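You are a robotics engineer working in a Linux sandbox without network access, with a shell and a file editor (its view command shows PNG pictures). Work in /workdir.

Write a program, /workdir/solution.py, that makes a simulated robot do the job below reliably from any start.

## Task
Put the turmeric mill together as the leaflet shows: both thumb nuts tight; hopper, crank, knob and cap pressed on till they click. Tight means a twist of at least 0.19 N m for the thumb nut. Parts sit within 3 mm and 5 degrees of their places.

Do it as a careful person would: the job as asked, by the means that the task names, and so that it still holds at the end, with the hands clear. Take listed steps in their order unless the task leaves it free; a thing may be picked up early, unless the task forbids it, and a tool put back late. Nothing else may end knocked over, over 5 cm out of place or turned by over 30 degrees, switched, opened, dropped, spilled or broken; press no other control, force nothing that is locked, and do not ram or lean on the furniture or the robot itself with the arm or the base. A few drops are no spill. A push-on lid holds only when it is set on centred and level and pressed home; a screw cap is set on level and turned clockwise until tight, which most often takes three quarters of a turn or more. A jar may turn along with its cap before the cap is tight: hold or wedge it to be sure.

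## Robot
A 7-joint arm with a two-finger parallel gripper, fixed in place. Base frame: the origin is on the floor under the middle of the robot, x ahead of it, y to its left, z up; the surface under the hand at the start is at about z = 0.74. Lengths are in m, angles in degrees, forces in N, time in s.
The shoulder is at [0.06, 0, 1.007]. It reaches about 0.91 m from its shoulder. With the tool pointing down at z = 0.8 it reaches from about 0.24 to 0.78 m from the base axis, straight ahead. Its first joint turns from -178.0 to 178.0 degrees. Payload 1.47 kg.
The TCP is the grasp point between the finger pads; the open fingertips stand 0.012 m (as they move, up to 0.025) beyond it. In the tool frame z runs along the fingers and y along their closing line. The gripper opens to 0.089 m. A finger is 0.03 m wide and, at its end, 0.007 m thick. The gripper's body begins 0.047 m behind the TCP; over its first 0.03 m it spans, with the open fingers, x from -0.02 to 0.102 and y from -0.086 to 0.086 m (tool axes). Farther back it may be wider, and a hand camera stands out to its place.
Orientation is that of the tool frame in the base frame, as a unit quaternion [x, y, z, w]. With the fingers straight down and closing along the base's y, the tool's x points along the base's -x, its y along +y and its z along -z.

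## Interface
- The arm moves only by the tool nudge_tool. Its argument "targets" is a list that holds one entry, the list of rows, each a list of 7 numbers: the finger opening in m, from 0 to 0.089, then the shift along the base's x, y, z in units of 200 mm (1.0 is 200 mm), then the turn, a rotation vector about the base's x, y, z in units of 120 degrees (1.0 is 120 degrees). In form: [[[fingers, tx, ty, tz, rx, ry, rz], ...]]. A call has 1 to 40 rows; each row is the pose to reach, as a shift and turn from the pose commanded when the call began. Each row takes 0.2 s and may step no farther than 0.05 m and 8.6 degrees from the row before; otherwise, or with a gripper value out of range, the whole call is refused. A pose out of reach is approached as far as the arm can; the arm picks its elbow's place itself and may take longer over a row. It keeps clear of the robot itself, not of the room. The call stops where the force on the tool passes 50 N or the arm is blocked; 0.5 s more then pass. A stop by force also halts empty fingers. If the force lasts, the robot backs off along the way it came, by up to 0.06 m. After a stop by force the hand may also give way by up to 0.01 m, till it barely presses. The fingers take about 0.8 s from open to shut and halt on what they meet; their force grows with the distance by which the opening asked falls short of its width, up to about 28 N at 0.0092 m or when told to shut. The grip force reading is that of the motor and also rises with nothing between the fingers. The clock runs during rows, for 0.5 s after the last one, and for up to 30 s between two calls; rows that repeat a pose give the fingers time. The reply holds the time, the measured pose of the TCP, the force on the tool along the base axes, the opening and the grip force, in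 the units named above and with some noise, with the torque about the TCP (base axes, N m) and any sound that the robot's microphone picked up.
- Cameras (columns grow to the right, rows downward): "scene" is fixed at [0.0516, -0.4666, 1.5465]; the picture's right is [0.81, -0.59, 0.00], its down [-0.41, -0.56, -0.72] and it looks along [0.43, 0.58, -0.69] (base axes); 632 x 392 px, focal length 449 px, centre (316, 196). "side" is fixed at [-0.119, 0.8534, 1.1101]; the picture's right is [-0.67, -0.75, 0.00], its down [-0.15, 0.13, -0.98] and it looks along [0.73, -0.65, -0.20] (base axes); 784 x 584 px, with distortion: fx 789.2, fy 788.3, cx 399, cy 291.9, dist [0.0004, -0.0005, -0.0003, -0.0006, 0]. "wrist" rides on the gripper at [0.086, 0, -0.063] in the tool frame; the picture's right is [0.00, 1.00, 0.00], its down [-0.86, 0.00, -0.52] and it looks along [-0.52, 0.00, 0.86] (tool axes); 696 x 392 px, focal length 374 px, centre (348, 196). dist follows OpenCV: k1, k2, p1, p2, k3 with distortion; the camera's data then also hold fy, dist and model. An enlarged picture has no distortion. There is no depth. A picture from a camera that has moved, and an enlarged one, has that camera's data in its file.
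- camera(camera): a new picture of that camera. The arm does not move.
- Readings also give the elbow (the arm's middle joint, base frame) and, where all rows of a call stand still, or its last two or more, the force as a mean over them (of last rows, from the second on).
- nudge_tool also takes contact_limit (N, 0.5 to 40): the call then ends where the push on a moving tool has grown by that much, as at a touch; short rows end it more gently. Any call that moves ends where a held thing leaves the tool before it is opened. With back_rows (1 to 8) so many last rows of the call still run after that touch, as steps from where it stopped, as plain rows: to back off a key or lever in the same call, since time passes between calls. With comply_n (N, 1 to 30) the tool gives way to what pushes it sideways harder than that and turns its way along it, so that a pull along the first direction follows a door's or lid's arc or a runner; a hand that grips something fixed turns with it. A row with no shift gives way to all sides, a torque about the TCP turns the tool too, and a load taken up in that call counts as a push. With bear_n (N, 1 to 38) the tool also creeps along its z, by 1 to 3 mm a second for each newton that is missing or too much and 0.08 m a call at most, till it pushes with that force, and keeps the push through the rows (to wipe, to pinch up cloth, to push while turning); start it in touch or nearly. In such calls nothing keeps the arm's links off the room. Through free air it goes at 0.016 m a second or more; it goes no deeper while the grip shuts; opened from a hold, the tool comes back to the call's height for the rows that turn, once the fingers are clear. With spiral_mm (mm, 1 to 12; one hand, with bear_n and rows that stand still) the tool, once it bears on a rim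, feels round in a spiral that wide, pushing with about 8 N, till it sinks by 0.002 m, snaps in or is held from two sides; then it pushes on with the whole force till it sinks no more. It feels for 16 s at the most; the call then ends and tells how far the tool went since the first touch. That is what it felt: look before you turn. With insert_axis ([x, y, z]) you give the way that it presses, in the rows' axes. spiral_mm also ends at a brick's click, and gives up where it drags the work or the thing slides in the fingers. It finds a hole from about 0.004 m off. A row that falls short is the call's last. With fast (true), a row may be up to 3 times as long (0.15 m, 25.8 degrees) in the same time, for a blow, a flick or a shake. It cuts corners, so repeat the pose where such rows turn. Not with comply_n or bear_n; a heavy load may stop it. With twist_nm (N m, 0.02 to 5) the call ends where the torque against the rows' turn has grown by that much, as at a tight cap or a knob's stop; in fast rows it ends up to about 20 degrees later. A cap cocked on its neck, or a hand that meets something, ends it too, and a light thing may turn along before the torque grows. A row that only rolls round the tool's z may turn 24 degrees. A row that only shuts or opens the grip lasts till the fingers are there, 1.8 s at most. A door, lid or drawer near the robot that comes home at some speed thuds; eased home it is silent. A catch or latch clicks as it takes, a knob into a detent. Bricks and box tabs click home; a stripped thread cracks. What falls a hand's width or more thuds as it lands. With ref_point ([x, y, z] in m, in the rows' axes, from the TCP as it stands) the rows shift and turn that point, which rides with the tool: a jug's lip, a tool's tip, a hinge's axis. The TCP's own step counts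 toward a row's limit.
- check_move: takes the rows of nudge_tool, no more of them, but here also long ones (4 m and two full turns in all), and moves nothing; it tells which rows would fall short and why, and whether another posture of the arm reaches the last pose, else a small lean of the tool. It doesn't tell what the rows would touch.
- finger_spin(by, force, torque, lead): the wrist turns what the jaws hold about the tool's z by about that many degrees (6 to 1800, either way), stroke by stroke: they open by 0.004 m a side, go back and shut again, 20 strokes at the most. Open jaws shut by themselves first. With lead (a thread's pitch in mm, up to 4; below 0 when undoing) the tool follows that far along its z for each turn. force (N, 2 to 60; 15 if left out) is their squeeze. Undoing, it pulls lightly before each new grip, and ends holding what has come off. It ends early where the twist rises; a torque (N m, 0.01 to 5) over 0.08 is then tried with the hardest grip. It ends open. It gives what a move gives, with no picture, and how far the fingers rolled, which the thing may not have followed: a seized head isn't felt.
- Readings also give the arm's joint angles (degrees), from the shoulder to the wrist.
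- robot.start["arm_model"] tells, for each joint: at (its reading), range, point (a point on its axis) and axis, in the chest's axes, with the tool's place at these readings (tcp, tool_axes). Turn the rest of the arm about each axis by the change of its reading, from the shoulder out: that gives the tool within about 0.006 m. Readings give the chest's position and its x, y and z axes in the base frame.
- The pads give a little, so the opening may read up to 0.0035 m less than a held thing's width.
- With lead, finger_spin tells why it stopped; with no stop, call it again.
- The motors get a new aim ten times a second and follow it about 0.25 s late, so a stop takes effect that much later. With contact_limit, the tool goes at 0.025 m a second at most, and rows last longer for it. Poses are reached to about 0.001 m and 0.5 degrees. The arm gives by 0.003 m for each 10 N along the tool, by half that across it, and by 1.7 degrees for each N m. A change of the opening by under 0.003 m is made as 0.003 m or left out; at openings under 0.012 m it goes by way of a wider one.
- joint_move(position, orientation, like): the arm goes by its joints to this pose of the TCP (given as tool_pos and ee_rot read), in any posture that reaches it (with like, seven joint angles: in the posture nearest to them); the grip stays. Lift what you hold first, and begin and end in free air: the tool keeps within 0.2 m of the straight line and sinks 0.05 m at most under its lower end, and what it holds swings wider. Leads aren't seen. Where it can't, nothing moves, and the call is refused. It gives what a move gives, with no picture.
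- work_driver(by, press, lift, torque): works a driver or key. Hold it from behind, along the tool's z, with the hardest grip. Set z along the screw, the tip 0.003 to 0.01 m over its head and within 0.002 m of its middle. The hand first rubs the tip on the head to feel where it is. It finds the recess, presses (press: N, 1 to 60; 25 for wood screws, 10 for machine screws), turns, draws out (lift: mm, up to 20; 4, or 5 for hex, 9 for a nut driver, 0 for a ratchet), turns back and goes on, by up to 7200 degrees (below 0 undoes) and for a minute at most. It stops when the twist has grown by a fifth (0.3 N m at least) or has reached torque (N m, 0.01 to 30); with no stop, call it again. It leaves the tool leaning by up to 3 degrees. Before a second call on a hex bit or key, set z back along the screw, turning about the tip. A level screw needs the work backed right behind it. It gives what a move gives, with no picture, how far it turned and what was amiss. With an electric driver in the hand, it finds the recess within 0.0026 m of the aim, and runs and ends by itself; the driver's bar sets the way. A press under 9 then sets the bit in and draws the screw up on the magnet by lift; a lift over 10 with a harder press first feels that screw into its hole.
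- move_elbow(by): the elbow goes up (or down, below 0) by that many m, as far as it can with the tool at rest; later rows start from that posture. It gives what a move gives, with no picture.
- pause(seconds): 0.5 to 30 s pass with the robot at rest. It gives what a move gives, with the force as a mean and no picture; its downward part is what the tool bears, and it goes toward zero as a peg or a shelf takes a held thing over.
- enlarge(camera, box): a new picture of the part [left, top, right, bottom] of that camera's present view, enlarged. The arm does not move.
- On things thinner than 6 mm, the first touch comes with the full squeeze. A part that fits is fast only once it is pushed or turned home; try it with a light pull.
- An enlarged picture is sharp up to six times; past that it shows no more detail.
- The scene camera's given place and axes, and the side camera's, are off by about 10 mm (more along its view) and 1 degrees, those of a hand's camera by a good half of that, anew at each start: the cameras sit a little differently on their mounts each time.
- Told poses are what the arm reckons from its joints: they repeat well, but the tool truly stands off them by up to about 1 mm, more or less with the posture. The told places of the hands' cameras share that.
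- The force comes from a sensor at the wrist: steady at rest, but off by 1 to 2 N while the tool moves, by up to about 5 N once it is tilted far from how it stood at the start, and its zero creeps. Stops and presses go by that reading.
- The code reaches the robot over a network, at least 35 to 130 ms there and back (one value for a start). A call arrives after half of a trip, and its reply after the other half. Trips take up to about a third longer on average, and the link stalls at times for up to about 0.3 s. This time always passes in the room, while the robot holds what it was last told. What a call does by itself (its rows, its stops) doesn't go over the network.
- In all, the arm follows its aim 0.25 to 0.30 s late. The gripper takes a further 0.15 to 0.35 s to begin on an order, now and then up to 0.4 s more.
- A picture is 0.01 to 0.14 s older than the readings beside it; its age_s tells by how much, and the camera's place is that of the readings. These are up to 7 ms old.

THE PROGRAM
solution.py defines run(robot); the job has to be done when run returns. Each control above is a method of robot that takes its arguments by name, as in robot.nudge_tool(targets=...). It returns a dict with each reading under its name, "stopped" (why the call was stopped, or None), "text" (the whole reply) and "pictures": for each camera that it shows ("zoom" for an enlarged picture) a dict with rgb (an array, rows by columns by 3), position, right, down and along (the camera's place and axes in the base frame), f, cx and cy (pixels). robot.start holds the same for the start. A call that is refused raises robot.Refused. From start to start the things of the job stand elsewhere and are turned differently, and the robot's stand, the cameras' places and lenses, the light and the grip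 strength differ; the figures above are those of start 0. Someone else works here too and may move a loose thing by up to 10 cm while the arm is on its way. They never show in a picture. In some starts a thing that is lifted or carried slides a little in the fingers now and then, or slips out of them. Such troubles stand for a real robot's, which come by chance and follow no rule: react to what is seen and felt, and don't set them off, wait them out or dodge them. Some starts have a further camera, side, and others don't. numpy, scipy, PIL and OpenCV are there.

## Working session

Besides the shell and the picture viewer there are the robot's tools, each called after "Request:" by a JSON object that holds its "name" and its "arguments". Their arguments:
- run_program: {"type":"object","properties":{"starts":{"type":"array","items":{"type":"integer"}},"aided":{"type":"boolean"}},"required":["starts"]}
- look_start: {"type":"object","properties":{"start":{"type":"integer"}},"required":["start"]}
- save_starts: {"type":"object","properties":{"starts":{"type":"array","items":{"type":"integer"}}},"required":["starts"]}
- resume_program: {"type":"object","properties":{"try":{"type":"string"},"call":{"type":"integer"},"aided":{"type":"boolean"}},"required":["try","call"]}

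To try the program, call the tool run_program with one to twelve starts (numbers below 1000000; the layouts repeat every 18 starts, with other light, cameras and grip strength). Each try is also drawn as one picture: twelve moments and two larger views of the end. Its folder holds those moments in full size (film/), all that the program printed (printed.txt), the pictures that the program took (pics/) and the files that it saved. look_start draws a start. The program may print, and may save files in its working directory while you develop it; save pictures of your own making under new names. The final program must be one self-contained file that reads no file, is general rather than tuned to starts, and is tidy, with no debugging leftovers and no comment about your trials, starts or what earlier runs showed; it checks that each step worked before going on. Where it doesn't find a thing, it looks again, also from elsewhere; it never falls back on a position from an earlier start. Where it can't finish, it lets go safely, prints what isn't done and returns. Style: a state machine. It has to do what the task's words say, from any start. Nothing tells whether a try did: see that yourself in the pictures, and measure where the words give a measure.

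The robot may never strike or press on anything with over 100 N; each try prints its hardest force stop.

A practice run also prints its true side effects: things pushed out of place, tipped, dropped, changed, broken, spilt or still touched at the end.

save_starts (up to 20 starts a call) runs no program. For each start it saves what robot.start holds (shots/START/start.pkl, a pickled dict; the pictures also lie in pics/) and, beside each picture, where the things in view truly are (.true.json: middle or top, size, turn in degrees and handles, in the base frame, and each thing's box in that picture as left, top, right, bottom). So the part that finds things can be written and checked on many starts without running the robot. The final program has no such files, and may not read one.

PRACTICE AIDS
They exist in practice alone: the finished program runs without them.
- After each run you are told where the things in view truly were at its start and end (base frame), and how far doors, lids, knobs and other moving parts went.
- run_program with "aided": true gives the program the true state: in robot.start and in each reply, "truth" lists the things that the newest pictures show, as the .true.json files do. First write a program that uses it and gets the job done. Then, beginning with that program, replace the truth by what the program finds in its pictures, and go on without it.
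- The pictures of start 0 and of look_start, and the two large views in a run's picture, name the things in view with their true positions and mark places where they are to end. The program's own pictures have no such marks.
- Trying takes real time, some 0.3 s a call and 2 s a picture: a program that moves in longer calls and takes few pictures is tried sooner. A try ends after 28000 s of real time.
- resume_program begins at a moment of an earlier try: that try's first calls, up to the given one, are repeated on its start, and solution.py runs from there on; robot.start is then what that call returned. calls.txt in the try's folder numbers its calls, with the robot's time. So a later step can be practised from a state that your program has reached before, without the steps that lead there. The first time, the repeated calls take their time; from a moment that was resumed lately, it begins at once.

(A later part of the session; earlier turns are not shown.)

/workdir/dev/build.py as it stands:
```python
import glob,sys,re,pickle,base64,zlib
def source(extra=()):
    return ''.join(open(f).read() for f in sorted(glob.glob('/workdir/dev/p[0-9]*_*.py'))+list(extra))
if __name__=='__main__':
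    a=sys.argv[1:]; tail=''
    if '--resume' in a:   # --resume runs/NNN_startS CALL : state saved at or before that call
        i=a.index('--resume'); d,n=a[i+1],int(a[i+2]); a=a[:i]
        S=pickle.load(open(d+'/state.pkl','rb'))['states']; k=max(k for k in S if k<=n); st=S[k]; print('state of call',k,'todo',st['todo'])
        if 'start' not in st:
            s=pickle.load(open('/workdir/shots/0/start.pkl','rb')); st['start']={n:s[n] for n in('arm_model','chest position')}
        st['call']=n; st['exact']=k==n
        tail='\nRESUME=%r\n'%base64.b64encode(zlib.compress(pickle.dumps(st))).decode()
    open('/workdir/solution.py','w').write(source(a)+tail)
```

```bash
cd /workdir && cat dev/p8_job.py
```

```text
# ---------------------------------------------------------------- the job

@dataclass
class Move:
    """A part, how to take it and where to bring it: to its seat, or to a spot on the table, where it comes to rest."""
    part: Thing
    grip: Grip
    goal: Pose
    rest: Pose = None
    origin: Pose = None
    felt_in: bool = False

    @property
    def to_seat(self):
        return self.rest is None


class Assembly:
    """The state machine. Each state is a method that returns the next one; a setback leads to recover."""

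    MOST_SETBACKS = 8
    MOST_APPROACHES = 24
    TIGHT = 0.3
    HARDEST_PRESS = 42

    def __init__(self, robot):
        self.robot = robot
        self.arm = Arm(robot)
        self.planner = Planner(self.arm)
        self.bench = Bench(self.arm, self.planner)
        self.hand = Hand(self.arm, self.planner, self.bench)
        self.todo = list(JOBS)
        self.move = None
        self.missed = None
        self.trouble = None
        self.tight = False
        self.setbacks = self.approaches = 0

    def run(self):
        state = self.survey
        while state:
            try:
                state = state()
            except (Setback, self.robot.Refused) as trouble:
                self.trouble = str(trouble)
                self.setbacks += 1
                state = self.recover if self.setbacks <= self.MOST_SETBACKS else self.give_up

    @property
    def job(self):
        return self.todo[0]

    @property
    def clicked(self):
        return "snap" in self.arm.sounds or "click" in self.arm.sounds

    def at_height(self, pose, z):
        """The pose moved straight up or down, till its foot is z mm over the table."""
        return pose.shifted(UP * (self.bench.table_z + z * MM - pose.p[2]))

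    def height(self, pose):
        return (pose.p[2] - self.bench.table_z) / MM

    # ------------------------------------------------------------ finding a part

    def survey(self):
        self.bench.survey()
        return self.choose

    def choose(self):
        """Settles what to pick up next."""
        if not self.todo:
            return self.inspect
        self.move = None
        if self.approaches > self.MOST_APPROACHES:
            self.trouble = f"the {self.job.kind.name} could not be brought to its place"
            return self.give_up
        parts = self.bench.loose(self.job.kind)
        if not parts:
            return self.search
        if parts[0].kind in self.bench.fallen and not parts[0].studied and not self.bench.in_holder(parts[0]):
            return self.study
        if self.job.kind is KNOB and parts[0].tilt < 20 and not self.bench.follow_crank(self.bench.fitted(CRANK)):
            raise Setback("the crank is not to be made out")
        blockers = self.in_lane() if self.job.kind is SCOOP else []
        if blockers:
            self.move = self.move_aside(blockers[0])
        else:
            self.move = self.first_move(parts[0], [parts[0]]) or self.make_room(parts[0])
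        if self.move is None:
            self.doubt(parts[0])
            raise Setback(f"there is no way to take the {self.job.kind.name}")
        return self.approach

    def study(self):
        """Makes sure of a part that may have fallen, before the hand comes near it."""
        part = self.bench.loose(self.job.kind)[0]
        self.approaches += 1
        if self.bench.study(part) > 0.18:
            return self.choose
        self.doubt(part)
        return self.search

    def doubt(self, part):
        """Strikes a part off the stock, to be looked for afresh."""
        if part in self.bench.things:
            self.bench.things.remove(part)
        self.bench.mistaken.append(part)
        self.missed = part.kind, part.middle

    def search(self):
        """Looks for a missing part: where it was last, then all over the table, from two sets of places."""
        bench = self.bench
        kind, point = self.missed or (self.job.kind, None)
        self.missed = None
        seen = []
        for views in bench.searches(point):
            bench.take_stock(views)
            if sum(thing.score > 0.32 for thing in bench.loose(kind)) >= bench.wanted[kind]:
                return self.choose
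            bench.fallen.add(kind)
            seen += views
        if not bench.trace(kind, seen):
            bench.take_stock(seen, picky=False)
        if not bench.loose(self.job.kind):
            self.setbacks += 3
            raise Setback(f"the {self.job.kind.name} is nowhere to be seen")
        return self.choose

    # ------------------------------------------------------------ planning a move

    def in_lane(self):
        """The parts that lie where the scoop is slid in."""
        lane = Shape(box(-34, 34, -165, 0, 7, 80))
        return [thing for thing in self.bench.things if thing.loose and thing.kind.holds and thing.kind is not SCOOP
                and lane.contains(self.bench.mill.pose.inner(thing.points), 0).any()]

    def move_to_seat(self, part, but):
        """A move that takes a part straight to its seat, or None. The things in but are no obstacles."""
        job, points = self.job, self.bench.points(*but)
        for grip in self.planner.grips(part, job.kind.holds[:1], job.leans if part.tilt < 20 else ALL_LEANS, points):
            moves = []
            for yaw, lean in itertools.product(job.yaws, grip.leans_for(0)):
                spin = Pose(R=tool_attitude(yaw, lean) @ grip.tool.R.T).yaw
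                if job.kind.period and abs(wrap(spin, job.kind.period)) > 3 or job.kind is THUMB_NUT and abs(lean) > 2:
                    continue
                seat = self.bench.seat(job) @ upright(np.zeros(3), spin - wrap(spin, job.kind.period or 1))
                tool = self.at_height(seat, job.release) @ grip.tool
                joints = self.planner.posture(tool, hand_boxes(grip.width + 8 * MM), points, -1 * MM)
                above = self.arm.kinematics.solve(self.at_height(seat, job.entry + 30) @ grip.tool)
                if joints is not None and above is not None:
                    moves.append((abs(joints[6]) + 100 * len(moves) * (yaw == 270), len(moves), Move(part, grip, seat)))
            if moves:
                return min(moves)[2]
        return None

    def set_downs(self, part, tilt, but):
        """Yields moves that put a part on a free spot of the table with this tilt (None: as it is).

        A squat part may be let go somewhat short of that tilt, and then settles by itself.
        """
        points = self.bench.points(*but)
        spots = self.bench.free_spots(part, points)
        leans = ALL_LEANS if part.tilt > 20 else range(0, 51, 10)
        grips = (self.planner.grips(part, part.kind.holds, leans, points)
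                 or self.planner.grips(part, part.kind.holds, (0, 15, 30), points, (-9, 9)))
        for short, grip in itertools.product((0,) if tilt is None or part.kind is KNOB else (0, 15), grips):
            taken = tilt_and_yaw(grip.on(part).R)[1]
            yaws = sorted(range(-300, -59, 30), key=lambda yaw: abs(wrap(yaw - taken)))
            for lean, spot, yaw in itertools.product(grip.leans_for(tilt, short), spots, yaws):
                goal, rest = (resting(part.shape, tool_attitude(yaw, angle) @ grip.tool.R.T, spot)
                              for angle in (lean - math.copysign(short, lean), lean))
                strain = self.planner.strain(goal @ grip.tool, grip.opening, points, 0.06)
                if strain is not None and strain < 2.5:
                    yield Move(part, grip, goal, rest)

    def move_aside(self, part):
        return next(self.set_downs(part, None, [part]), None)

    def move_nearer(self, part, stops, but):
        """The first move of a way to the seat with so many stops on the table, or None."""
        if stops == 0:
            return self.move_to_seat(part, but)
        lower = [tilt for tilt in {0, *part.kind.tilts} if quarter_turns(part.kind, tilt) == part.quarter_turns - 1]
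        found = []
        for tilt in lower + [None] * (part.quarter_turns < stops):
            for move in itertools.islice(self.set_downs(part, tilt, but), 12):
                then = self.move_nearer(part.at(move.rest), stops - 1, but)
                if then:
                    found.append((then.grip.cost - abs(then.grip.lean) / 10, len(found), move))
                    if found[-1][0] < 1.2 or len(found) > 5 or stops > 1:
                        break
            if found:
                return min(found)[2]
        return None

    def first_move(self, part, but):
        """The first move of the way to the seat with the fewest stops, or None. A leaning part is put down first."""
        if part.leaning:
            tilts = [90] if part.kind is SPINDLE else sorted(part.kind.tilts, key=lambda tilt: abs(tilt - part.tilt))
            moves = (move for tilt in (*tilts, None) for move in self.set_downs(part, tilt, but))
        else:
            moves = (self.move_nearer(part, part.quarter_turns + more, but) for more in range(3))
        return next(filter(None, moves), None)

    def make_room(self, part):
        """A move that takes away a neighbour which is in the way, or None."""
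        near = [thing for thing in self.bench.things if thing.loose and thing.kind.holds and thing is not part]
        near.sort(key=lambda thing: cdist(thing.points[::5], part.points[::5]).min())
        for count, thing in enumerate(near[:3], 1):
            if self.first_move(part, [part, *near[:count]]):
                return self.move_aside(thing)
        return None

    # ------------------------------------------------------------ moving a part

    def approach(self):
        """Goes over the part and looks whether all is as planned. One picture tells too little of a leaning part."""
        arm, bench, part, grip = self.arm, self.bench, self.move.part, self.move.grip
        self.approaches += 1
        expected, planned = part.pose, grip.on(part)
        rise = hover_height(part, planned)
        arm.set_opening(grip.opening)
        self.planner.travel(planned.shifted(rise * UP), hand_boxes(arm.opening), bench.points())
        if part.leaning:
            return self.pick
        bench.take_stock([arm.look()])
        found = bench.nearest(part)
        if found is None or bench.examine(found) < 0.4:
            self.doubt(found or part)
            return self.search
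        part = self.move.part = found
        part.pose = part.like(expected)
        if not part.pose.near(expected, 0.015, 12):
            return self.choose
        if self.planner.strain(grip.on(part), grip.opening, bench.points(part), rise - 0.015) is None:
            return self.choose
        return self.pick

    def pick(self):
        part = self.move.part
        self.move.origin = part.pose
        self.hand.take(part, self.move.grip)
        self.arm.sounds = ""
        if not self.move.to_seat:
            return self.set_down
        return self.slide_in if part.kind is SCOOP else self.lower_in

    def set_down(self):
        """Puts the part in the hand on the table, or the spindle back into its holder."""
        hand, goal, part = self.hand, self.move.goal, self.hand.part
        hand.carry(goal.shifted((0.04 if self.bench.in_holder(part.at(goal)) else 0.015) * UP))
        hand.regard()
        hand.move(goal.shifted(-1.5 * MM * UP), step=0.005, contact_limit=2)
        hand.let_go(0.02 + np.ptp(part.at(goal).points[:, 2]))
        part.pose, part.studied = self.move.rest, False
        return self.choose

    def vantage(self, higher):
        """Where the part waits over its seat: the nearest place from which it leaves its peg in view."""
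        hand, job, mill = self.hand, self.job, self.bench.mill.pose
        top = self.at_height(self.move.goal, job.entry + 5).p
        for rise, aside in ((14, 0), (22, 0), (28, 0), (28, 24)):
            pose = self.at_height(self.move.goal, job.entry + rise + higher).shifted(aside * MM * mill.R[:, 1])
            eye = (hand.grasp.inverse() @ self.arm.hand_camera).p
            if not job.peg or not hand.part.shape.hides(pose.inner([top]), eye)[0]:
                break
        return pose

    def sight(self):
        """Measures what the part in the hand goes onto. Returns the part's pose for each height on its way in.

        The way leads over the peg where that is seen, and then draws the peg into line.
        """
        bench, job = self.bench, self.job
        view = self.arm.look()
        load = (self.hand.part.shape, self.hand.pose)
        mill, support = fit([view], MILL.shape, bench.mill.pose, (1, 1, 0.5, 0, 0, 0.2), (2, 1.2, 0.7),
                            [*bench.screens([view], bench.mill), load])
        mill = mill if support > 0.4 else bench.mill.pose
        seat = mill @ bench.mill.pose.inverse() @ self.move.goal
        sway = bench.sway(job.peg, self.at_height(seat, job.entry).p, load) if job.peg else np.zeros(3)
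        return lambda z: seat.shifted((z - job.seat[2]) * MM * UP + ramp(job.entry - z, 24, 8) * sway)

    def lower_in(self):
        """Lowers the part into its place. Where it catches, the hand looks again, and then feels round as well."""
        hand, job = self.hand, self.job
        for attempt in range(4):
            if attempt:
                hand.move(self.at_height(hand.pose, job.entry + 10), step=0.01)
            hand.carry(self.vantage(3 * attempt))
            hand.regard(suspicious=attempt > 1)
            way = self.sight()
            hand.move(way(job.entry + 3))
            if self.sink(way, feel=attempt > 0):
                return self.tighten if job.kind is THUMB_NUT else self.release
        raise Setback(f"the {job.kind.name} does not go in")

    def sink(self, way, feel):
        """Pushes the part lightly down its way. Tells whether it got as deep as it should."""
        hand, release = self.hand, self.job.release
        for push in range(2 + feel):
            if push == 2:
                self.arm.stand(3, bear_n=9, spiral_mm=2.5, insert_axis=[0, 0, -1])
                hand.check()
            now = self.height(hand.pose)
            aside = (hand.pose.p - way(now).p) * [1, 1, 0] * (push == 2)
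            hand.follow([way(z).shifted(aside) for z in (*np.arange(now - 4, release, -4), release)], contact_limit=6)
            if self.height(hand.pose) < release + 2.5:
                return True
        if self.height(hand.pose) < release + 12:
            hand.regard(suspicious=True)
        return self.height(hand.pose) < release + 2.5

    def slide_in(self):
        """Slides the scoop between its rails, up to the stop; it feels to both sides for the gap."""
        hand, job = self.hand, self.job
        ahead, right = self.bench.mill.pose.R[:, 1], self.bench.mill.pose.R[:, 0]
        hand.carry(self.move.goal.shifted(-0.076 * ahead + 0.012 * UP))
        hand.regard()
        seat = self.sight()(job.seat[2] + 2)
        for aside in (0, 1, -1, 2, -2, 3, -3, 4, -4):
            hand.move(seat.shifted(-0.075 * ahead + 0.8 * MM * aside * right), step=0.005)
            hand.move(seat.shifted(-0.06 * ahead + 0.8 * MM * aside * right), step=0.003, contact_limit=3)
            if np.dot(seat.p - hand.pose.p, ahead) < 0.065:
                hand.move(seat.shifted(2 * MM * ahead + 0.8 * MM * aside * right), step=0.005, contact_limit=6)
                break
        if np.dot(seat.p - hand.pose.p, ahead) > 2 * MM:
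            raise Setback("the scoop does not slide in")
        self.arm.shift(-0.5 * MM * ahead - 2.5 * MM * UP, step=0.002, contact_limit=3)
        return self.release

    def tighten(self):
        """Turns the nut down its thread till it is tight on the bridge."""
        for _ in range(6):
            stopped = self.arm.call("finger_spin", by=1800, force=15, torque=self.TIGHT, lead=1)
            self.arm.opening = self.arm.width
            if stopped:
                break
        self.tight = "twist" in (stopped or "")
        return self.release

    def release(self):
        hand, job, part = self.hand, self.job, self.hand.part
        tips = lowest(hand_boxes(self.arm.width), self.arm.pose).min()
        hand.let_go(max(self.bench.table_z + (job.entry + 12) * MM - tips, 0.03))
        part.pose, part.loose = self.move.goal, False
        self.move.felt_in = "thud" not in self.arm.sounds
        return self.check

    # ------------------------------------------------------------ checking and pressing

    def check(self):
        """Looks whether the part sits in its place. One that was felt to go in cannot have left the mill."""
        job, part, seat = self.job, self.move.part, self.move.goal
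        part.pose = seat
        highest = job.release + 4 if self.move.felt_in else job.entry
        pose = self.bench.measure(part, highest - job.seat[2])
        if pose is None and not self.move.felt_in:
            self.bench.things.remove(part)
            part.loose, self.missed = True, (part.kind, part.middle)
            raise Setback(f"the {job.kind.name} is not on the mill")
        part.pose = pose or seat
        if job.press and self.clicked:
            return self.tick_off
        if self.seated(part.pose) and (self.tight or job.kind is not THUMB_NUT):
            return self.press if job.press else self.tick_off
        self.setbacks += 1
        self.trouble = f"the {job.kind.name} does not sit right"
        return self.take_again if self.setbacks <= self.MOST_SETBACKS else self.give_up

    def seated(self, pose):
        """Whether a pose is the seat's. A part that is still to be pressed home stands a little higher."""
        offset = self.move.goal.inner(pose.p) / MM
        aside = 2.3 if self.job.kind is SCOOP else 8 if self.job.kind is KNOB else 3
        return math.hypot(*offset[:2]) < aside and offset[2] < (5 if self.job.press else 2.5)

    def take_again(self):
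        """Takes hold of the part where it sits on the mill."""
        arm, job, part, grip = self.arm, self.job, self.move.part, self.move.grip
        tool = grip.on(part)
        rise = hover_height(part, tool) if job.kind is SCOOP else (job.entry + 30 - self.height(part.pose)) * MM
        arm.set_opening(grip.width + 8 * MM)
        self.planner.travel(tool.shifted(rise * UP), hand_boxes(arm.opening), self.bench.points())
        self.hand.grasp_at(part, grip)
        self.move.felt_in = False
        if job.kind is THUMB_NUT:
            return self.tighten
        self.withdraw()
        return self.slide_in if part.kind is SCOOP else self.lower_in

    def withdraw(self):
        """Draws the part in the hand out of the mill, the way it went in."""
        hand, job, seat = self.hand, self.job, self.move.goal
        offset = self.bench.mill.pose.R.T @ (hand.pose.p - seat.p)
        if job.kind is SCOOP:
            if offset[1] > -0.07 and abs(offset[0]) < 0.01 and offset[2] < 0.02:
                hand.move(hand.pose.shifted(MM * UP - (0.076 + offset[1]) * seat.R[:, 1]), step=0.01)
        elif np.linalg.norm(offset[:2]) < 0.02 and self.height(hand.pose) < job.entry + 10:
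            hand.move(self.at_height(hand.pose, job.entry + 14), step=0.005, contact_limit=15)

    def press(self):
        """Presses the part home with the fingertips, ever harder till it clicks."""
        arm, part, press, mill = self.arm, self.move.part, self.job.press, self.bench.mill.pose
        top = part.pose.p + press.top * MM * UP - press.front * MM * mill.R[:, 1]
        if press.lean:
            # Leaning fingers push the near rim toward the axis as well, so that the part does not tip.
            R, way = tool_attitude(mill.yaw - 90, press.lean), -UP
        else:
            # A loaded arm gives outward as well as upward, which this slant makes up for.
            yaw = min((mill.yaw, mill.yaw + 180), key=lambda yaw: abs(wrap(yaw - tilt_and_yaw(arm.aim.R)[1])))
            R, way = tool_attitude(yaw), 0.37 * unit((arm.kinematics.shoulder - top) * [1, 1, 0]) - UP
        arm.set_opening(press.opening * MM)
        tool = Pose(top - tip_length(arm.opening) * R[:, 2], R)
        self.planner.travel(tool.shifted(0.025 * UP), hand_boxes(arm.opening), self.bench.points())
        arm.line(tool.shifted(-MM * UP), step=0.004, contact_limit=3)
        touch = arm.aim
        for depth in range(6, 43, 3):
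            stopped = arm.line(touch.shifted(depth * MM * way), step=0.002)
            self.move.felt_in = depth < 9 or arm.force[2] > 3
            if stopped or self.clicked or np.linalg.norm(arm.force) > self.HARDEST_PRESS or not self.move.felt_in:
                break
        arm.line(touch, step=0.006, rest=0)
        arm.line(tool.shifted(0.03 * UP))
        if not self.clicked:
            raise Setback(f"the {part.kind.name} did not click")
        return self.check

    def tick_off(self):
        self.move.part.pose = self.move.goal
        self.bench.wanted[self.todo.pop(0).kind] -= 1
        self.setbacks = self.approaches = 0
        self.tight, self.planner.failed = False, []
        return self.choose

    def inspect(self):
        """A last look at the two parts that are still free to move: the crank with its knob, and the scoop."""
        bench, self.move = self.bench, None
        knob, scoop = bench.fitted(KNOB), bench.fitted(SCOOP)
        seen = bench.follow_crank(knob)
        astray = math.dist(bench.mill.pose.inner(knob.pose.p)[:2] / MM, (PIN_X, 0))
        if seen and astray > (2.4 if self.approaches else 1.6) and self.approaches < 3:
            self.approaches += 1
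            return self.turn_crank
        slid = bench.measure(scoop, 0)
        amiss = [name for name, good in (("crank", seen and astray < 3),
                                         ("scoop", slid and slid.gap(scoop.pose)[0] < 2.5 * MM)) if not good]
        print(f"Not seen in its place at the end: {', '.join(amiss)}." if amiss else "The mill is put together.")
        return self.stand_clear

    def stand_clear(self):
        """Draws the hand up and away from the mill."""
        point = self.bench.mill.pose.outer([0, -0.1, 0])
        with contextlib.suppress(Setback, self.robot.Refused):
            self.bench.stand_off(point, 0.48, [(-180, 15), (-180, 25)])
        return None

    def turn_crank(self):
        """Brings the crank into line by its knob, and pushes the spindle upright within its play."""
        arm, bench, mill = self.arm, self.bench, self.bench.mill.pose
        knob, crank = bench.fitted(KNOB), bench.fitted(CRANK)
        angle = -heading(mill.inner(knob.pose.p))
        arc = [knob.pose.turned(gone * UP, mill.p).p for gone in np.linspace(0, angle, 3 + int(abs(angle) / 3))]
        arc += list(np.linspace(arc[-1], mill.outer([(PIN_X - 1) * MM, 0, mill.inner(knob.pose.p)[2]]), 3))
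        for grip in self.planner.grips(knob, KNOB.holds, (0,), bench.points(knob))[:1]:
            arm.set_opening(grip.opening)
            self.planner.travel(grip.on(knob).shifted(0.04 * UP), hand_boxes(grip.opening), bench.points())
            self.hand.grasp_at(knob, grip)
            arm.send([arm.aim.shifted(point - arc[0]) for point in [*arc, arc[-1]]], contact_limit=8)
            self.hand.let_go(0.04)
            knob.loose, knob.pose, crank.pose = False, upright(arc[-1]), upright(crank.pose.p, mill.yaw)
        return self.inspect

    # ------------------------------------------------------------ when something goes wrong

    def recover(self):
        """Finds the state from which the job goes on."""
        arm, hand, bench, move = self.arm, self.hand, self.bench, self.move
        if not bench.surveyed:
            return self.survey
        if move:
            bench.fallen.add(move.part.kind)
            move.part.studied = False
        if hand.holds:
            return self.put_back
        lost, hand.part = hand.part, None
        if lost:
            last = arm.pose @ hand.grasp
            arm.set_opening(move.grip.width + 8 * MM)
            if move.to_seat and np.linalg.norm((last.p - move.goal.p)[:2]) < (0.06 if lost.kind is SCOOP else 0.01):
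                lost.pose, lost.loose = move.goal, False
                bench.things.append(lost)
            else:
                self.missed = lost.kind, last.p
        arm.shift(0.03 * UP)
        if move and not move.part.loose:
            return self.check
        return self.search if self.missed else self.choose

    def put_back(self):
        """Returns the part in the hand to where it was taken from."""
        move = self.move
        if move.to_seat:
            self.withdraw()
        self.move = Move(move.part, move.grip, move.origin, move.origin, move.origin)
        return self.set_down

    def give_up(self):
        """Puts down what the hand holds, draws it clear and tells what is left."""
        try:
            if self.hand.holds:
                self.put_back()
                self.set_down()
            self.arm.shift(0.05 * UP)
        except (Setback, self.robot.Refused) as trouble:
            print(f"The hand could not be cleared: {trouble}.")
        left = [job.kind.name for job in self.todo] or ["the last look"]
        print(f"Stopped: {self.trouble}. Not done: {', '.join(left)}.")
        return None


def run(robot):
    Assembly(robot).run()
```

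```bash
cd /workdir && sed -n 1,165p dev/p6_bench.py; cat dev/p7_hand.py
```

```text
# ---------------------------------------------------------------- what is where

# Points of the table that the hand looks at, each with the hand's yaw and lean.
OVERVIEWS = [(0.5, 0.38, -160, 20), (0.76, 0.36, -160, 40), (0.78, 0.03, -180, 40),
             (0.76, -0.28, -200, 40), (0.5, -0.26, -200, 20), (0.5, 0.06, -180, 20)]
OTHER_OVERVIEWS = [(0.42, -0.38, -110, 15), (0.7, -0.42, -110, 25), (0.72, -0.05, -110, 20), (0.44, -0.05, -90, 15),
                   (0.44, 0.18, -270, 15), (0.74, 0.18, -250, 20), (0.66, 0.48, -240, 25), (0.4, 0.48, -240, 15)]


def on_bench(point):
    return 0.2 < point[0] < 1.0 and abs(point[1]) < 0.68


def overlap(a, b):
    """Whether two things would fill the same part of the table."""
    if np.linalg.norm((a.middle - b.middle)[:2]) > a.shape.size + b.shape.size:
        return False
    plans = [cv2.convexHull(np.float32(thing.points[:, :2] / MM)) for thing in (a, b)]
    return cv2.intersectConvexConvex(*plans)[0] > 0.25 * min(cv2.contourArea(plan) for plan in plans)


class Bench:
    """Keeps track of the mill and of the things around it."""

    LEAST_SCORE = 0.25
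    SURE_SCORE = 0.62

    def __init__(self, arm, planner):
        self.arm, self.planner = arm, planner
        self.things = []
        self.mill = None
        self.surveyed = False
        self.table_z = TABLE_Z
        self.table_shade = None
        self.clutter = np.empty((0, 3))
        self.wanted = Counter([HOLDER, *(job.kind for job in JOBS)])
        self.mistaken = []
        self.fallen = set()

    def points(self, *but):
        """Points on everything that the arm has to keep clear of."""
        return np.vstack([self.clutter] + [thing.points for thing in self.things if thing not in but])

    def screens(self, views, *but):
        """What may hide a thing in the views."""
        return [(thing.shape, thing.pose) for thing in self.things
                if thing not in but and any(view.shows(view.project(thing.points[::10])).any() for view in views)]

    def loose(self, kind):
        """The loose things of a kind, the surest first."""
        return sorted((thing for thing in self.things if thing.kind is kind and thing.loose), key=lambda t: -t.trust)

    def fitted(self, kind):
        return next(thing for thing in self.things if thing.kind is kind and not thing.loose)

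    def nearest(self, part):
        """The loose thing of a part's kind that lies where the part lay, or None."""
        return next((thing for thing in self.loose(part.kind) if thing is part or overlap(thing, part)), None)

    def seat(self, job):
        """A part's place on the mill. That of the knob goes round with the crank."""
        if job.kind is KNOB:
            crank = self.fitted(CRANK).pose
            return upright([*crank.outer([PIN_X * MM, 0, 0])[:2], self.table_z + job.seat[2] * MM], self.mill.pose.yaw)
        return self.mill.pose @ Pose(np.array(job.seat) * MM)

    def finder(self, view):
        screens = [(thing.shape, thing.pose) for thing in self.things if not thing.loose]
        return Finder(view, self.table_shade, self.table_z, screens)

    def stand_off(self, point, distance, attitudes, row=-6.0):
        """Takes the empty hand to the first of the attitudes from which it sees a point. Tells if there was one."""
        boxes, points = hand_boxes(self.arm.opening), self.points()
        for yaw, lean in attitudes:
            tool = self.arm.facing(point, distance, tool_attitude(yaw, lean), row)
            if self.planner.posture(tool, boxes, points, 0.02) is not None:
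                self.planner.travel(tool, boxes, points)
                return True
        return False

    def overview(self, stations):
        """Pictures of the table from high up."""
        self.arm.set_opening(WIDE_OPEN)
        return [self.arm.look() for x, y, yaw, lean in stations
                if self.stand_off(np.array([x, y, self.table_z]), 0.43, [(yaw, lean), (yaw, lean + 10)], row=0)]

    def survey(self):
        """Finds the mill, the leaflet and the parts, and measures how the hand camera sits."""
        views, found = [], []
        for stations in (OVERVIEWS, OTHER_OVERVIEWS):
            views += self.overview(stations)
            self.table_shade = np.median(np.vstack([shades(view)[60:260:4, 150:550:4].reshape(-1, 3) for view in views]), 0)
            found = [claim for view in views for claim in
                     self.finder(view).search(MILL.shape, MILL.colour, Pose(), range(-146, -33, 8), on_bench)]
            if any(score > self.LEAST_SCORE for score, _ in found):
                break
        else:
            raise Setback("the mill is not to be seen")
        self.mill = Thing(MILL, max(found, key=lambda claim: claim[0])[1], loose=False)
        self.things = [self.mill]
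        self.find_leaflet(views)
        self.calibrate()
        self.find_leaflet(views)
        self.take_stock(views)
        self.find_clutter(views)
        self.surveyed = True

    def find_leaflet(self, views):
        """The leaflet is known by its picture of the mill from above."""
        self.things = [thing for thing in self.things if thing.kind is not LEAFLET]
        found = [(0.0, None)]
        for finder in map(self.finder, views):
            for score, pose in finder.search(LEAFLET_PLAN, LEAFLET.colour, LEAFLET_STANCE, range(-138, -41, 8), on_bench):
                if score > 0.1:
                    found.append(fit([finder.view], LEAFLET.shape, pose, (20, 20, 0, 0, 0, 10), (12, 8, 5, 3, 2),
                                     finder.screens)[::-1])
        support, pose = max(found, key=lambda claim: claim[0])
        if support > 0.4:
            self.things.append(Thing(LEAFLET, pose, support, loose=False))

    def calibrate(self):
        """Looks at the mill from all round, and finds the camera's mount with which these views agree."""
        arm, mill, views, sightings = self.arm, self.mill, [], []
        for yaw, lean in ((-90, 0), (-130, 35), (-180, 5), (-230, 35), (-270, 0), (-180, 45)):
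            if self.stand_off(mill.pose.outer([0, 0, 0.06]), 0.3, [(yaw, lean), (yaw, lean + 10)]):
                views.append(arm.look())
                finder = Finder(views[-1], self.table_shade, self.table_z)
                found = finder.search(MILL.shape, MILL.colour, Pose(), mill.pose.yaw + np.arange(-3, 4, 3),
                                      lambda point: np.linalg.norm((point - mill.middle)[:2]) < 0.07)
                pose = max(found, key=lambda claim: claim[0], default=(0, mill.pose))[1]
                pose, support = fit(views[-1:], MILL.shape, pose, (10, 10, 10, 1, 1, 2), (6, 5, 4, 3, 2, 1.5, 1, 0.7),
                                    finder.screens)
                if support > 0.45:
                    sightings.append((views[-1].told, views[-1].camera.inverse() @ pose))
        if len(sightings) < 3:
            raise Setback("the mill is not plain enough in the pictures")

        def placed(x):
            return Pose(x[:3] * MM, turn(x[3:6])), upright(mill.pose.p + x[6:9] * MM, mill.pose.yaw + x[9])

        def misses(x):
            mount, pose = placed(x)
            marks = MILL.shape.hull[::400]
            gaps = [(told @ mount @ seen).outer(marks) - pose.outer(marks) for told, seen in sightings]
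            return np.r_[np.ravel(gaps) / MM, x[:3] / 10, x[3:6], x[8] / 2]

        mount, pose = placed(least_squares(misses, np.zeros(10), loss="soft_l1").x)
        arm.mount.p, arm.mount.R = mount.p, mount.R
        mill.pose, mill.score = fit(views, MILL.shape, pose, (2, 2, 1, 0, 0, 1), (2, 1.2, 0.7, 0.5), mount=arm.mount)
        self.table_z = mill.pose.p[2]
        if mill.score < 0.4:
            raise Setback("the views of the mill do not agree")

    def claims(self, finder, kind, tilts, spins=(0,), within=on_bench):
        """Yields every thing of a kind that a view might show with one of these tilts and spins about its axis."""
        for tilt in tilts:
            yaws = range(0, (kind.period if tilt % 180 == 0 else 360) or 1, 10)
            for spin in spins if tilt % 180 else (0,):
                for score, pose in finder.search(kind.shape, kind.colour, kind.stance(tilt, spin), yaws, within):
                    yield Thing(kind, pose, score)

    def tilts(self, kind):
        """The tilts with which a kind may rest on the bare table."""


# ---------------------------------------------------------------- the part in the hand

class Hand:
    """Takes one part at a time, and knows how it sits between the fingers."""

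    def __init__(self, arm, planner, bench):
        self.arm, self.planner, self.bench = arm, planner, bench
        self.part = self.grip = self.grasp = None

    @property
    def pose(self):
        return self.arm.pose @ self.grasp

    @property
    def holds(self):
        return self.part is not None and self.arm.width > self.arm.opening + 2.5 * MM

    def check(self):
        if not self.holds:
            raise Setback(f"the {self.part.kind.name} slipped out of the fingers")

    def grasp_at(self, part, grip):
        """Comes down on a part from above it and grips it."""
        arm, tool = self.arm, grip.on(part)
        opening = arm.opening
        arm.line(tool.shifted(UP * (arm.aim.p[2] - tool.p[2] - 0.018)), rest=0)
        arm.line(tool, step=0.01, contact_limit=5)
        self.planner.failed.append(tool)
        if arm.pose.gap(tool)[0] > 2.5 * MM:
            raise Setback(f"the fingers met something beside the {part.kind.name}")
        arm.set_opening(grip.width - 12 * MM)
        if abs(arm.width - grip.width) > 3.5 * MM:
            arm.set_opening(opening)
            raise Setback(f"what the fingers met is not as wide as the {part.kind.name}")
        self.planner.failed.pop()
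        self.part, self.grip = part, grip
        self.grasp = grip.tool.inverse().shifted(arm.pose.inner(tool.p) * [1, 0, 1])
        self.bench.things.remove(part)
        part.loose = True

    def take(self, part, grip):
        """Grips a part and lifts it over the things that lie about."""
        self.grasp_at(part, grip)
        tops = [thing.points[:, 2].max() for thing in self.bench.things if thing.loose and thing.kind is not SPINDLE]
        rise = max([self.bench.table_z + 0.025, *tops]) + 0.012 - part.points[:, 2].min()
        tool = self.arm.aim
        rows = self.planner.ascent(tool, tool.p[2] + max(rise, 0.03)) or [tool.shifted(0.03 * UP)]
        self.arm.send([tool.shifted(0.01 * UP), *rows[1:], rows[-1]])
        self.check()

    def regard(self, suspicious=False):
        """Measures how the part sits in the fingers: as it was gripped, or else slid down and tipped."""
        shape, point = self.part.shape, self.grip.point
        view = self.arm.look(self.pose.outer(shape.middle), 1.3 * shape.size + 0.02)
        screens = self.bench.screens([view])
        axes = view.tool.R @ tool_attitude(0, self.grip.lean).T
        swivel = 3 if self.part.kind is CRANK else 0.1
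        before = view.tool @ self.grasp

        def fitted(start, across, down, pitch):
            pose, support = fit([view], shape, start, (across, 0.5, down, 0.1, pitch, swivel), screens=screens,
                                pivot=point, axes=axes)
            shift = (pose.outer(point) - before.outer(point)) / MM
            oddness = 0.04 * np.linalg.norm(shift[:2]) + max(0.05 * shift[2], -0.01 * shift[2])
            return support - oddness - 0.01 * min(pose.gap(before)[1], 8), np.linalg.norm(shift), pose

        # One picture hardly tells a shift across the fingers from one along them, so these are tried apart.
        merit, shift, pose = fitted(before, 2, 0, 0.3)
        if suspicious or shift > 1.1 or merit < 0.5:
            slid = [fitted(before.turned(pitch * axes[:, 1], before.outer(point)).shifted(-sag * MM * UP), 0.2, 3, 4)
                    for sag in (0, 4, 8) for pitch in (-14, -7, 0, 7, 14)]
            merit, shift, pose = max([(max(merit + 0.05 * (shift < 1.1), 0.45), shift, pose), *slid], key=lambda t: t[0])
        self.grasp = view.tool.inverse() @ pose
        return merit

    def carry(self, pose):
        """Brings the part to a pose through free air."""
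        self.planner.convey(pose @ self.grasp.inverse(), hand_boxes(self.arm.width), self.bench.points(),
                            (self.part.shape, self.grasp))
        self.check()

    def move(self, pose, **options):
        """Moves the part straight to a pose. Returns why it stopped, if it did."""
        stopped = self.arm.line(pose @ self.grasp.inverse(), **options)
        self.check()
        return stopped

    def follow(self, poses, **options):
        """Moves the part through poses that lie close together."""
        self.arm.send([pose @ self.grasp.inverse() for pose in (*poses, poses[-1])], **options)
        self.check()

    def let_go(self, rise):
        """Opens a little and rises. The part is noted where it was left."""
        part, part.pose = self.part, self.pose
        self.arm.set_opening(self.grip.width + 8 * MM)
        self.bench.things.append(part)
        self.part = None
        self.arm.shift(rise * UP, step=0.02)
```

```bash
cd /workdir && cat dev/t_state.py dev/x_dev.py dev/x_drop.py dev/ed.py dev/lg.sh; ls runs | tail -20
```

```text
# offline: rebuild an Assembly from a saved state
exec(open('/workdir/dev/meas.py').read())
import time,json,glob
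class Fk:
    class Refused(Exception): pass
    def __init__(s,n): s.start=pickle.load(open(f'/workdir/shots/0/start.pkl','rb'))
def state(run,call):
    P=pickle.load(open(f'/workdir/runs/{run}/state.pkl','rb')); S=P['states']; k=max(k for k in S if k<=call); st=S[k]
    f=Fk(0); f.start.update(st['start']); s=Assembly(f); b=s.bench; a=s.arm
    b.things=[Thing(KINDS[n],Pose(p,R_),sc,lo) for n,p,R_,sc,lo in st['things']]; b.mill=b.fitted(MILL); b.surveyed=True; b.table_z=st['z']; b.table_shade=st['shade']; b.clutter=st['clutter']
    b.fallen={KINDS[n] for n in st['fallen']}; s.todo=JOBS[len(JOBS)-st['todo']:]; b.wanted=Counter([HOLDER]+[j.kind for j in s.todo])
    a.mount.p,a.mount.R=st['mount']; a.aim=Pose(*st['aim']); s.P=P; s.dir=f'/workdir/runs/{run}'
    return s
def view(s,call):
    from PIL import Image
    n,p,R,f,c,o=next(v for v in s.P['views'] if v[0]==call)
    for g in sorted(glob.glob(s.dir+'/pics/*.json')):
        j=json.load(open(g))
        if np.allclose(j['position'],p,atol=2e-4) and abs(j['f']-f)<.1 and abs(j['cx']-.5-c[0])<.1:
            return View(dict(j,rgb=np.array(Image.open(g[:-4]+'png').convert('RGB'))),s.arm.mount,o)

import pickle,time,traceback
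np.set_printoptions(suppress=True,linewidth=200)
def log(*a):
    s=' '.join(str(np.round(x,2)) if isinstance(x,(np.ndarray,float,np.floating)) else str(x) for x in a); open('log.txt','a').write(s+'\n')
def dump(v): return dict(rgb=v.rgb,position=v.told.p,right=v.told.R[:,0],down=v.told.R[:,1],along=v.told.R[:,2],f=v.f,cx=v.centre[0]+.5,cy=v.centre[1]+.5)
NS=[0]; A=[None]; LAST={}; NCALL=[0]
def snap(name,view,items=()):
    im=(255*(view.rgb/255.)**0.75).astype(np.uint8)
    for sh,pose,*scr in items:
        o=Outline(view,sh,pose,scr[0] if scr else ())
        for u in o.pixels(pose)[0]: cv2.circle(im,(int(round(u[0]*16)),int(round(u[1]*16))),10,(255,0,255),-1,cv2.LINE_AA,4)
    NS[0]+=1; cv2.imwrite(f's{NS[0]:03d}_{name.replace(" ","_")}.jpg',im[:,:,::-1]); return f's{NS[0]:03d}'
def wrapm(cls,name,after=None,before=None):
    f=getattr(cls,name)
    def g(self,*a,**k):
        c=before(self,*a,**k) if before else None
        r=f(self,*a,**k)
        if after: after(self,r,c,*a,**k)
        return r
    g.__name__=name; setattr(cls,name,g)
def where():
    a=A[0]; p=(a.hand.pose.p if a.hand.part else a.arm.pose.outer([0,0,tip_length(a.arm.width)]))
    return ((a.bench.mill.pose.inner(p) if a.bench.mill else p)/MM).round(1)
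def _look(s,v,c,*a,**k):
    LAST['view']=v; NCALL[0]+=1
    LAST.setdefault('views',[]).append((NCALL[0],v.told.p,v.told.R,v.f,v.centre,v.opening))
wrapm(Arm,'look',_look)
def _call(s,r,c,control,aim=None,**k):
    NCALL[0]+=1; x=s.reading; opts={n:v for n,v in k.items() if n in('contact_limit','bear_n','spiral_mm')}
    extra={n:v for n,v in x.items() if n in('heard','fingers rolled')}
    if r or extra or opts or (np.linalg.norm(s.force)>4 and not LAST.get("quiet")): log('   #%d'%NCALL[0],control[:6],*opts.values(),'t',x['time_s'],where(),'F',s.force,'w',round(s.width*1000,1),(r or '')[:60],extra or '')
wrapm(Arm,'call',_call)
for n in 'survey choose search approach set_down lower_in slide_in tighten release check press tick_off inspect recover give_up take_again put_back turn_crank'.split():
    def _b(s,n=n):
        if n=='recover' or n=='give_up':
            log('!!',n,s.trouble,'#%d'%NCALL[0],s.arm.reading['time_s'],where()); print('!',int(s.arm.reading['time_s']),s.job.kind.name if s.todo else '',s.trouble[:70])
        elif n not in('choose','tick_off','release','check'): log(' ' if n!='approach' else '==',n.replace('approach','pick'),s.move.part.kind.name if s.move else '','#%d'%NCALL[0],'t',s.arm.reading['time_s'],*((s.move.part.pose.p.round(3).tolist(),'tilt',round(s.move.part.tilt),'lean',s.move.grip.lean,'cost',s.move.grip.cost,'seat' if s.move.to_seat else s.move.goal.p) if n=='approach' else ()))
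        if n in('choose',): savestate(s)
    wrapm(Assembly,n,before=_b)
KINDS={k.name:k for k in [MILL,LEAFLET,HOLDER]+[j.kind for j in JOBS]}
def savestate(s):
    b=s.bench; a=s.arm
    LAST.setdefault('states',{})[NCALL[0]]=dict(things=[(t.kind.name,t.pose.p,t.pose.R,t.score,t.loose) for t in b.things],flags=[(t.studied,t.leaning) for t in b.things],z=b.table_z,shade=b.table_shade,clutter=b.clutter,fallen=[k.name for k in b.fallen],todo=len(s.todo),mount=(a.mount.p,a.mount.R),offset=np.median(a.offsets,0),aim=(a.aim.p,a.aim.R),opening=a.opening,start={n:s.robot.start[n] for n in('arm_model','chest position')})
def _cal(s,r,c): log('mount',s.arm.mount.p/MM,turn_vector(s.arm.mount.R),'mill',s.mill.pose.p/MM,s.mill.pose.yaw,s.mill.score)
wrapm(Bench,'calibrate',_cal)
def _stock(s,r,c,views,**k):
    new=[t for t in s.things if t not in c]; gone=[t for t in c if t not in s.things]
    f=lambda T:' '.join(f'{t.kind.name[:9]}({t.middle[0]:.2f},{t.middle[1]:.2f}{",T%d"%round(t.tilt) if t.tilt>20 else ""}){t.score:.2f}' for t in T)
    if new or gone: log('  stock +',f(new),'-',f(gone),snap('stock',views[-1],[(t.shape,t.pose) for t in s.things if t.loose]) if views else '')
wrapm(Bench,'take_stock',_stock,lambda s,v,**k:list(s.things))
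wrapm(Bench,'find_clutter',lambda s,r,c,v:log('clutter',len(s.clutter),'near',int((s.clutter[:,1]>-.4).sum()),'leaflet',[(t.pose.p.round(3),round(t.score,2)) for t in s.things if t.kind is LEAFLET]))
wrapm(Bench,'examine',lambda s,r,c,t:log('  found',(t.pose.p-c.p)/MM,turn_vector(t.pose.R@c.R.T).round(1),r,snap(t.kind.name+'_hover',LAST['view'],[(t.shape,t.pose,s.screens([LAST['view']],t))])),lambda s,t:t.pose)
wrapm(Bench,'study',lambda s,r,c,t:log('  study',t.kind.name,'#%d'%NCALL[0],t.middle.round(3).tolist(),'tilt',round(c),'->',round(t.tilt),'LEANING'*int(t.leaning),r,snap(t.kind.name+'_study',LAST['view'],[(t.shape,t.pose,s.screens([LAST['view']],t))])),lambda s,t:t.tilt)
wrapm(Hand,'regard',lambda s,r,c,**k:log('  inhand',(s.grasp.outer(s.grip.point)-c.outer(s.grip.point))/MM,turn_vector(s.grasp.R@c.R.T).round(1),r,where(),snap(s.part.kind.name+'_hand',LAST['view'],[(s.part.shape,LAST['view'].tool@s.grasp,s.bench.screens([LAST['view']]))])),lambda s,**k:s.grasp)
wrapm(Bench,'locate',lambda s,r,c,t,V,rises:log('  measure',t.kind.name,len(V),s.mill.pose.R.T@(r[0].p-t.pose.p)/MM,turn_vector(r[0].R@t.pose.R.T).round(1),r[1],snap(t.kind.name+'_seat',V[-1],[(t.shape,r[0],s.screens(V,t))])))
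wrapm(Bench,'follow_crank',lambda s,r,c,t:log('  follow',t.kind.name,r,s.mill.pose.inner(t.pose.p)/MM,t.pose.yaw-s.mill.pose.yaw,snap('follow',LAST['view'],[(t.shape,t.pose)])))
def _pass(s,r,c,rows,*a):
    LAST['tried']=LAST.get('tried',0)+1
    if r: log('  route',LAST.pop('tried'),len(rows),'z',round((rows[len(rows)//3].p[2]-TABLE_Z)*1000),'cpu',time.process_time()-LAST['t0'])
wrapm(Planner,'passable',_pass); wrapm(Planner,'convey',before=lambda s,*a:LAST.update(t0=time.process_time(),tried=0))
wrapm(Planner,'travel',before=lambda s,g,b,p,load=None:load and log('  HIGH carry',LAST.get('tried')))
_fit=fit
def fit(views,shape,pose,*a,**k):
    r=_fit(views,shape,pose,*a,**k)
    if LAST.get('sight') is not None and shape is not A[0].hand.part.shape: LAST['sight'].append((views[0],shape,r,a[2]))
    return r
def _sight(s,way,c):
    L=LAST.pop('sight'); L=L[:1]+sorted(L[1:],key=lambda x:np.linalg.norm((x[2][0].p-way(185).p)[:2]))[:1]; log('  sight',s.bench.mill.pose.inner(way(s.job.entry).p)/MM,[round(r[1],2) for _,_,r,_ in L],snap(s.job.kind.name+'_sight',L[-1][0],[(L[-1][1],L[-1][2][0],L[-1][3])]))
wrapm(Assembly,'sight',_sight,lambda s:LAST.update(sight=[]))
RESUME=None
def resumed(robot):
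    import base64,zlib
    st=pickle.loads(zlib.decompress(base64.b64decode(RESUME)))
    class R:
        start={**st['start'],**robot.start,**{k:v for k,v in robot.camera(camera='wrist').items() if k=='pictures' or k not in robot.start}}
        def __getattr__(s,n): return getattr(robot,n)
    s=Assembly(R()); b=s.bench; a=s.arm; NCALL[0]=st['call']+1
    b.things=[Thing(KINDS[n],Pose(p,R_),sc,lo) for n,p,R_,sc,lo in st['things']]; [(setattr(t,'studied',f[0]),setattr(t,'leaning',f[1])) for t,f in zip(b.things,st.get('flags',()))]; b.mill=b.fitted(MILL); b.surveyed=True; b.table_z=st['z']; b.table_shade=st['shade']; b.clutter=st['clutter']
    b.fallen={KINDS[n] for n in st['fallen']}; s.todo=JOBS[len(JOBS)-st['todo']:]; b.wanted=Counter([HOLDER]+[j.kind for j in s.todo])
    a.mount.p,a.mount.R=st['mount']; a.offsets=[st['offset']]*5; a.aim=Pose(*st['aim']) if st['exact'] else a.pose; a.opening=st['opening'] if st['exact'] else a.width
    s.survey=s.choose; return s
def run(robot):
    A[0]=s=Assembly(robot) if not RESUME else resumed(robot); t=time.process_time()
    try: s.run()
    except Exception: log(traceback.format_exc()); print(traceback.format_exc()[-300:])
    log('END t',s.arm.reading['time_s'],'cpu',time.process_time()-t,'todo',len(s.todo))
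    pickle.dump(dict(states=LAST.get('states'),views=LAST.get('views')),open('state.pkl','wb'))

import random
DROP=0.3
_convey=Planner.convey; _send=Arm.send
def convey(s,*a):
    LAST['conv']=True
    try: return _convey(s,*a)
    finally: LAST['conv']=False
Planner.convey=convey
def send(s,poses,**o):
    rnd=LAST.setdefault('rnd',random.Random(int(s.robot.start['pictures']['wrist']['rgb'].sum())))
    if LAST.get('conv') and len(poses)>12 and rnd.random()<DROP and A[0].setbacks<2:
        LAST['conv']=False
        k=rnd.randint(4,min(len(poses)-5,34)); batch=poses[:k+5]; og=s.aim; w=s.width+0.007
        rows=[[s.opening if i<k else min(w,.089),*(p.p-og.p)/.2,*turn_vector(p.R@og.R.T)/120] for i,p in enumerate(batch)]
        s.call('nudge_tool',batch[-1],targets=[np.array(rows).tolist()]); s.stand(5)
        return 'DROPPED the held thing left'
    return _send(s,poses,**o)
Arm.send=send
_jobs=JOBS
def sub(f,a,b,n=1):
    f='/workdir/dev/'+f; s=open(f).read(); assert s.count(a)>=1,(f,a); open(f,'w').write(s.replace(a,b) if n==0 else s.replace(a,b,n))
def cut(f,a,b,new):
    f='/workdir/dev/'+f; s=open(f).read(); i=s.index(a); j=s.index(b,i) if b else len(s); open(f,'w').write(s[:i]+new+s[j:])
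P0,P1,P2,P3,P4,P5,P6,P7,P8,X='p0_head.py p1_shapes.py p2_parts.py p3_vision.py p4_arm.py p5_plan.py p6_bench.py p7_hand.py p8_job.py x_dev.py'.split()
#!/bin/bash
# lg.sh run from_regex nlines : part of a log without the call lines
sed -n "/$2/,\$p" /workdir/runs/$1/log.txt | grep -v '^   #' | head -${3:-30} | cut -c1-200
028_start16
028_start17
028_start21
028_start22
028_start26
028_start28
029_start21
030_start16
031_start0
031_start15
031_start17
031_start3
031_start5
031_start9
032_start0
032_start15
032_start17
032_start2
032_start3
032_start9
```

```bash
cd /workdir && python3 dev/build.py && wc -l solution.py && dev/lg.sh 032_start0 '== pick cone' 40; echo ----; tail -40 runs/032_start9/log.txt | grep -v '^   #' | cut -c1-200
```

```text
2328 solution.py
== pick cone burr #266 t 446.9 [0.623, 0.242, 0.741] tilt 0 lean 0 cost 1.66 seat
  found [ 0.14 -0.23 -0.17] [0. 0. 0.] 0.82 s037
!! recover the cone burr slipped out of the fingers #275 462.6 [-117.5    4.5   56.5]
  search cone burr #277 t 465.3
  stock + cone burr(0.60,0.22,T100)0.64 -  s038
  study cone burr #290 [0.596, 0.219, 0.751] tilt 100 -> 100  0.41 s039
== pick cone burr #290 t 486.5 [0.609, 0.223, 0.753] tilt 100 lean -25 cost 7.62 [0.56 0.29 0.75]
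  found [-0.01  0.08 -0.16] [ 0.  -0.  -0.2] 0.82 s040
  set_down cone burr #300 t 505.9
  route 1 9 z 89 cpu 0.04
  inhand [ 0.41  0.24 -0.19] [ 0. -0. -0.] 0.52 [-162.7  -62.9   27.8] s041
  study cone burr #312 [0.546, 0.279, 0.751] tilt 100 -> 100  0.42 s042
== pick cone burr #312 t 521.7 [0.557, 0.286, 0.753] tilt 100 lean -30 cost 6.05 [0.54 0.28 0.74]
  found [ 0.48  0.24 -0.35] [-0.   0.  -0.5] 0.81 s043
== pick cone burr #317 t 530.2 [0.556, 0.286, 0.753] tilt 100 lean -30 cost 6.07 [0.54 0.28 0.74]
  found [ 0.44  0.2  -0.25] [ 0.  -0.  -0.3] 0.84 s044
== pick cone burr #322 t 535.0 [0.557, 0.286, 0.753] tilt 100 lean -30 cost 6.06 [0.54 0.28 0.74]
  found [ 0.3   0.07 -0.17] [ 0.   0.  -0.3] 0.85 s045
== pick cone burr #327 t 539.7 [0.557, 0.286, 0.752] tilt 100 lean -30 cost 6.06 [0.54 0.28 0.74]
  found [ 0.38  0.12 -0.16] [-0.   0.  -0.3] 0.85 s046
== pick cone burr #332 t 544.4 [0.557, 0.286, 0.752] tilt 100 lean -30 cost 6.06 [0.54 0.28 0.74]
  found [ 0.38  0.12 -0.13] [-0.  -0.  -0.3] 0.86 s047
== pick cone burr #337 t 549.1 [0.557, 0.286, 0.752] tilt 100 lean -30 cost 6.06 [0.54 0.28 0.74]
  found [ 0.27  0.01 -0.09] [ 0.  -0.  -0.4] 0.86 s048
== pick cone burr #342 t 553.8 [0.557, 0.286, 0.752] tilt 100 lean -30 cost 6.07 [0.54 0.28 0.74]
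  found [ 0.26  0.01 -0.07] [-0.   0.  -0.4] 0.86 s049
== pick cone burr #347 t 558.4 [0.557, 0.286, 0.752] tilt 100 lean -30 cost 6.07 [0.54 0.28 0.74]
  found [ 0.19 -0.05 -0.05] [-0.  -0.  -0.4] 0.87 s050
== pick cone burr #352 t 563.1 [0.557, 0.286, 0.752] tilt 100 lean -30 cost 6.07 [0.54 0.28 0.74]
  found [ 0.22 -0.05 -0.04] [ 0.   0.  -0.4] 0.87 s051
== pick cone burr #357 t 567.8 [0.557, 0.286, 0.752] tilt 100 lean -30 cost 6.07 [0.54 0.28 0.74]
  found [ 0.19 -0.07 -0.03] [ 0.  -0.  -0.5] 0.87 s052
== pick cone burr #362 t 572.4 [0.557, 0.286, 0.752] tilt 100 lean -30 cost 6.07 [0.54 0.28 0.74]
  found [ 0.2  -0.04 -0.02] [-0.   0.  -0.4] 0.87 s053
== pick cone burr #367 t 577.1 [0.557, 0.286, 0.752] tilt 100 lean -30 cost 6.07 [0.54 0.28 0.74]
  found [ 0.18 -0.05 -0.02] [ 0.  -0.  -0.4] 0.87 s054
== pick cone burr #372 t 581.8 [0.557, 0.286, 0.752] tilt 100 lean -30 cost 6.07 [0.54 0.28 0.74]
  found [ 0.19 -0.06 -0.01] [-0.  -0.  -0.4] 0.87 s055
== pick cone burr #377 t 586.5 [0.557, 0.286, 0.752] tilt 100 lean -30 cost 6.07 [0.54 0.28 0.74]
  found [ 0.17 -0.09 -0.02] [ 0.   0.  -0.5] 0.87 s056
----
== pick thumb nut #520 t 988.9 [0.708, 0.093, 0.74] tilt 0 lean 20 cost 4.02 [0.6  0.24 0.74]
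  found [-0.04  0.02 -0.1 ] [0. 0. 0.] 0.75 s080
  set_down thumb nut #530 t 1005.4
  HIGH carry 28
!! recover the arm was stopped on its way (DROPPED the held thing left) #534 1016.5 [-164.8  -20.5   45.3]
  search thumb nut #536 t 1019.2
  stock + thumb nut(0.77,0.16)0.50 -  s081
  study thumb nut #547 [0.769, 0.159, 0.75] tilt 0 -> 45  0.51 s082
!! recover there is no way to take the thumb nut #547 1035.5 [-103.5  129.5  110.3]
  search  #548 t 1043.7
  stock + thumb nut(0.77,0.16)0.44 -  s083
  study thumb nut #559 [0.769, 0.159, 0.75] tilt 0 -> 45  0.57 s084
!! recover there is no way to take the thumb nut #559 1056.9 [-102.2  132.1  110.4]
  search  #560 t 1064.8
  stock + thumb nut(0.77,0.16)0.45 -  s085
  study thumb nut #571 [0.769, 0.158, 0.75] tilt 0 -> 45  0.57 s086
!! recover there is no way to take the thumb nut #571 1078.1 [-102.3  131.2  109.9]
  search  #572 t 1086.3
  stock + thumb nut(0.77,0.16)0.44 -  s087
  study thumb nut #583 [0.769, 0.159, 0.75] tilt 0 -> 45  0.55 s088
!! recover there is no way to take the thumb nut #583 1099.6 [-102.6  131.   110.2]
  search  #584 t 1107.4
  stock + thumb nut(0.77,0.16)0.46 -  s089
  study thumb nut #595 [0.769, 0.159, 0.75] tilt 0 -> 45  0.55 s090
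!! recover there is no way to take the thumb nut #595 1120.5 [-102.   131.7  110.3]
  search  #596 t 1128.5
  stock + thumb nut(0.77,0.16)0.43 -  s091
  study thumb nut #607 [0.769, 0.159, 0.75] tilt 0 -> 45  0.56 s092
!! recover there is no way to take the thumb nut #607 1141.6 [-102.6  131.1  110.1]
  search  #608 t 1149.8
  stock + thumb nut(0.77,0.16)0.44 -  s093
  study thumb nut #619 [0.769, 0.159, 0.75] tilt 0 -> 45  0.55 s094
!! recover there is no way to take the thumb nut #619 1163.1 [-102.2  131.4  109.9]
  search  #620 t 1170.8
  stock + thumb nut(0.77,0.16)0.43 -  s095
  study thumb nut #631 [0.769, 0.158, 0.75] tilt 0 -> 45  0.56 s096
!! give_up there is no way to take the thumb nut #631 1183.9 [-102.8  130.6  110.5]
END t 1191.7 cpu 168.06 todo 5
```

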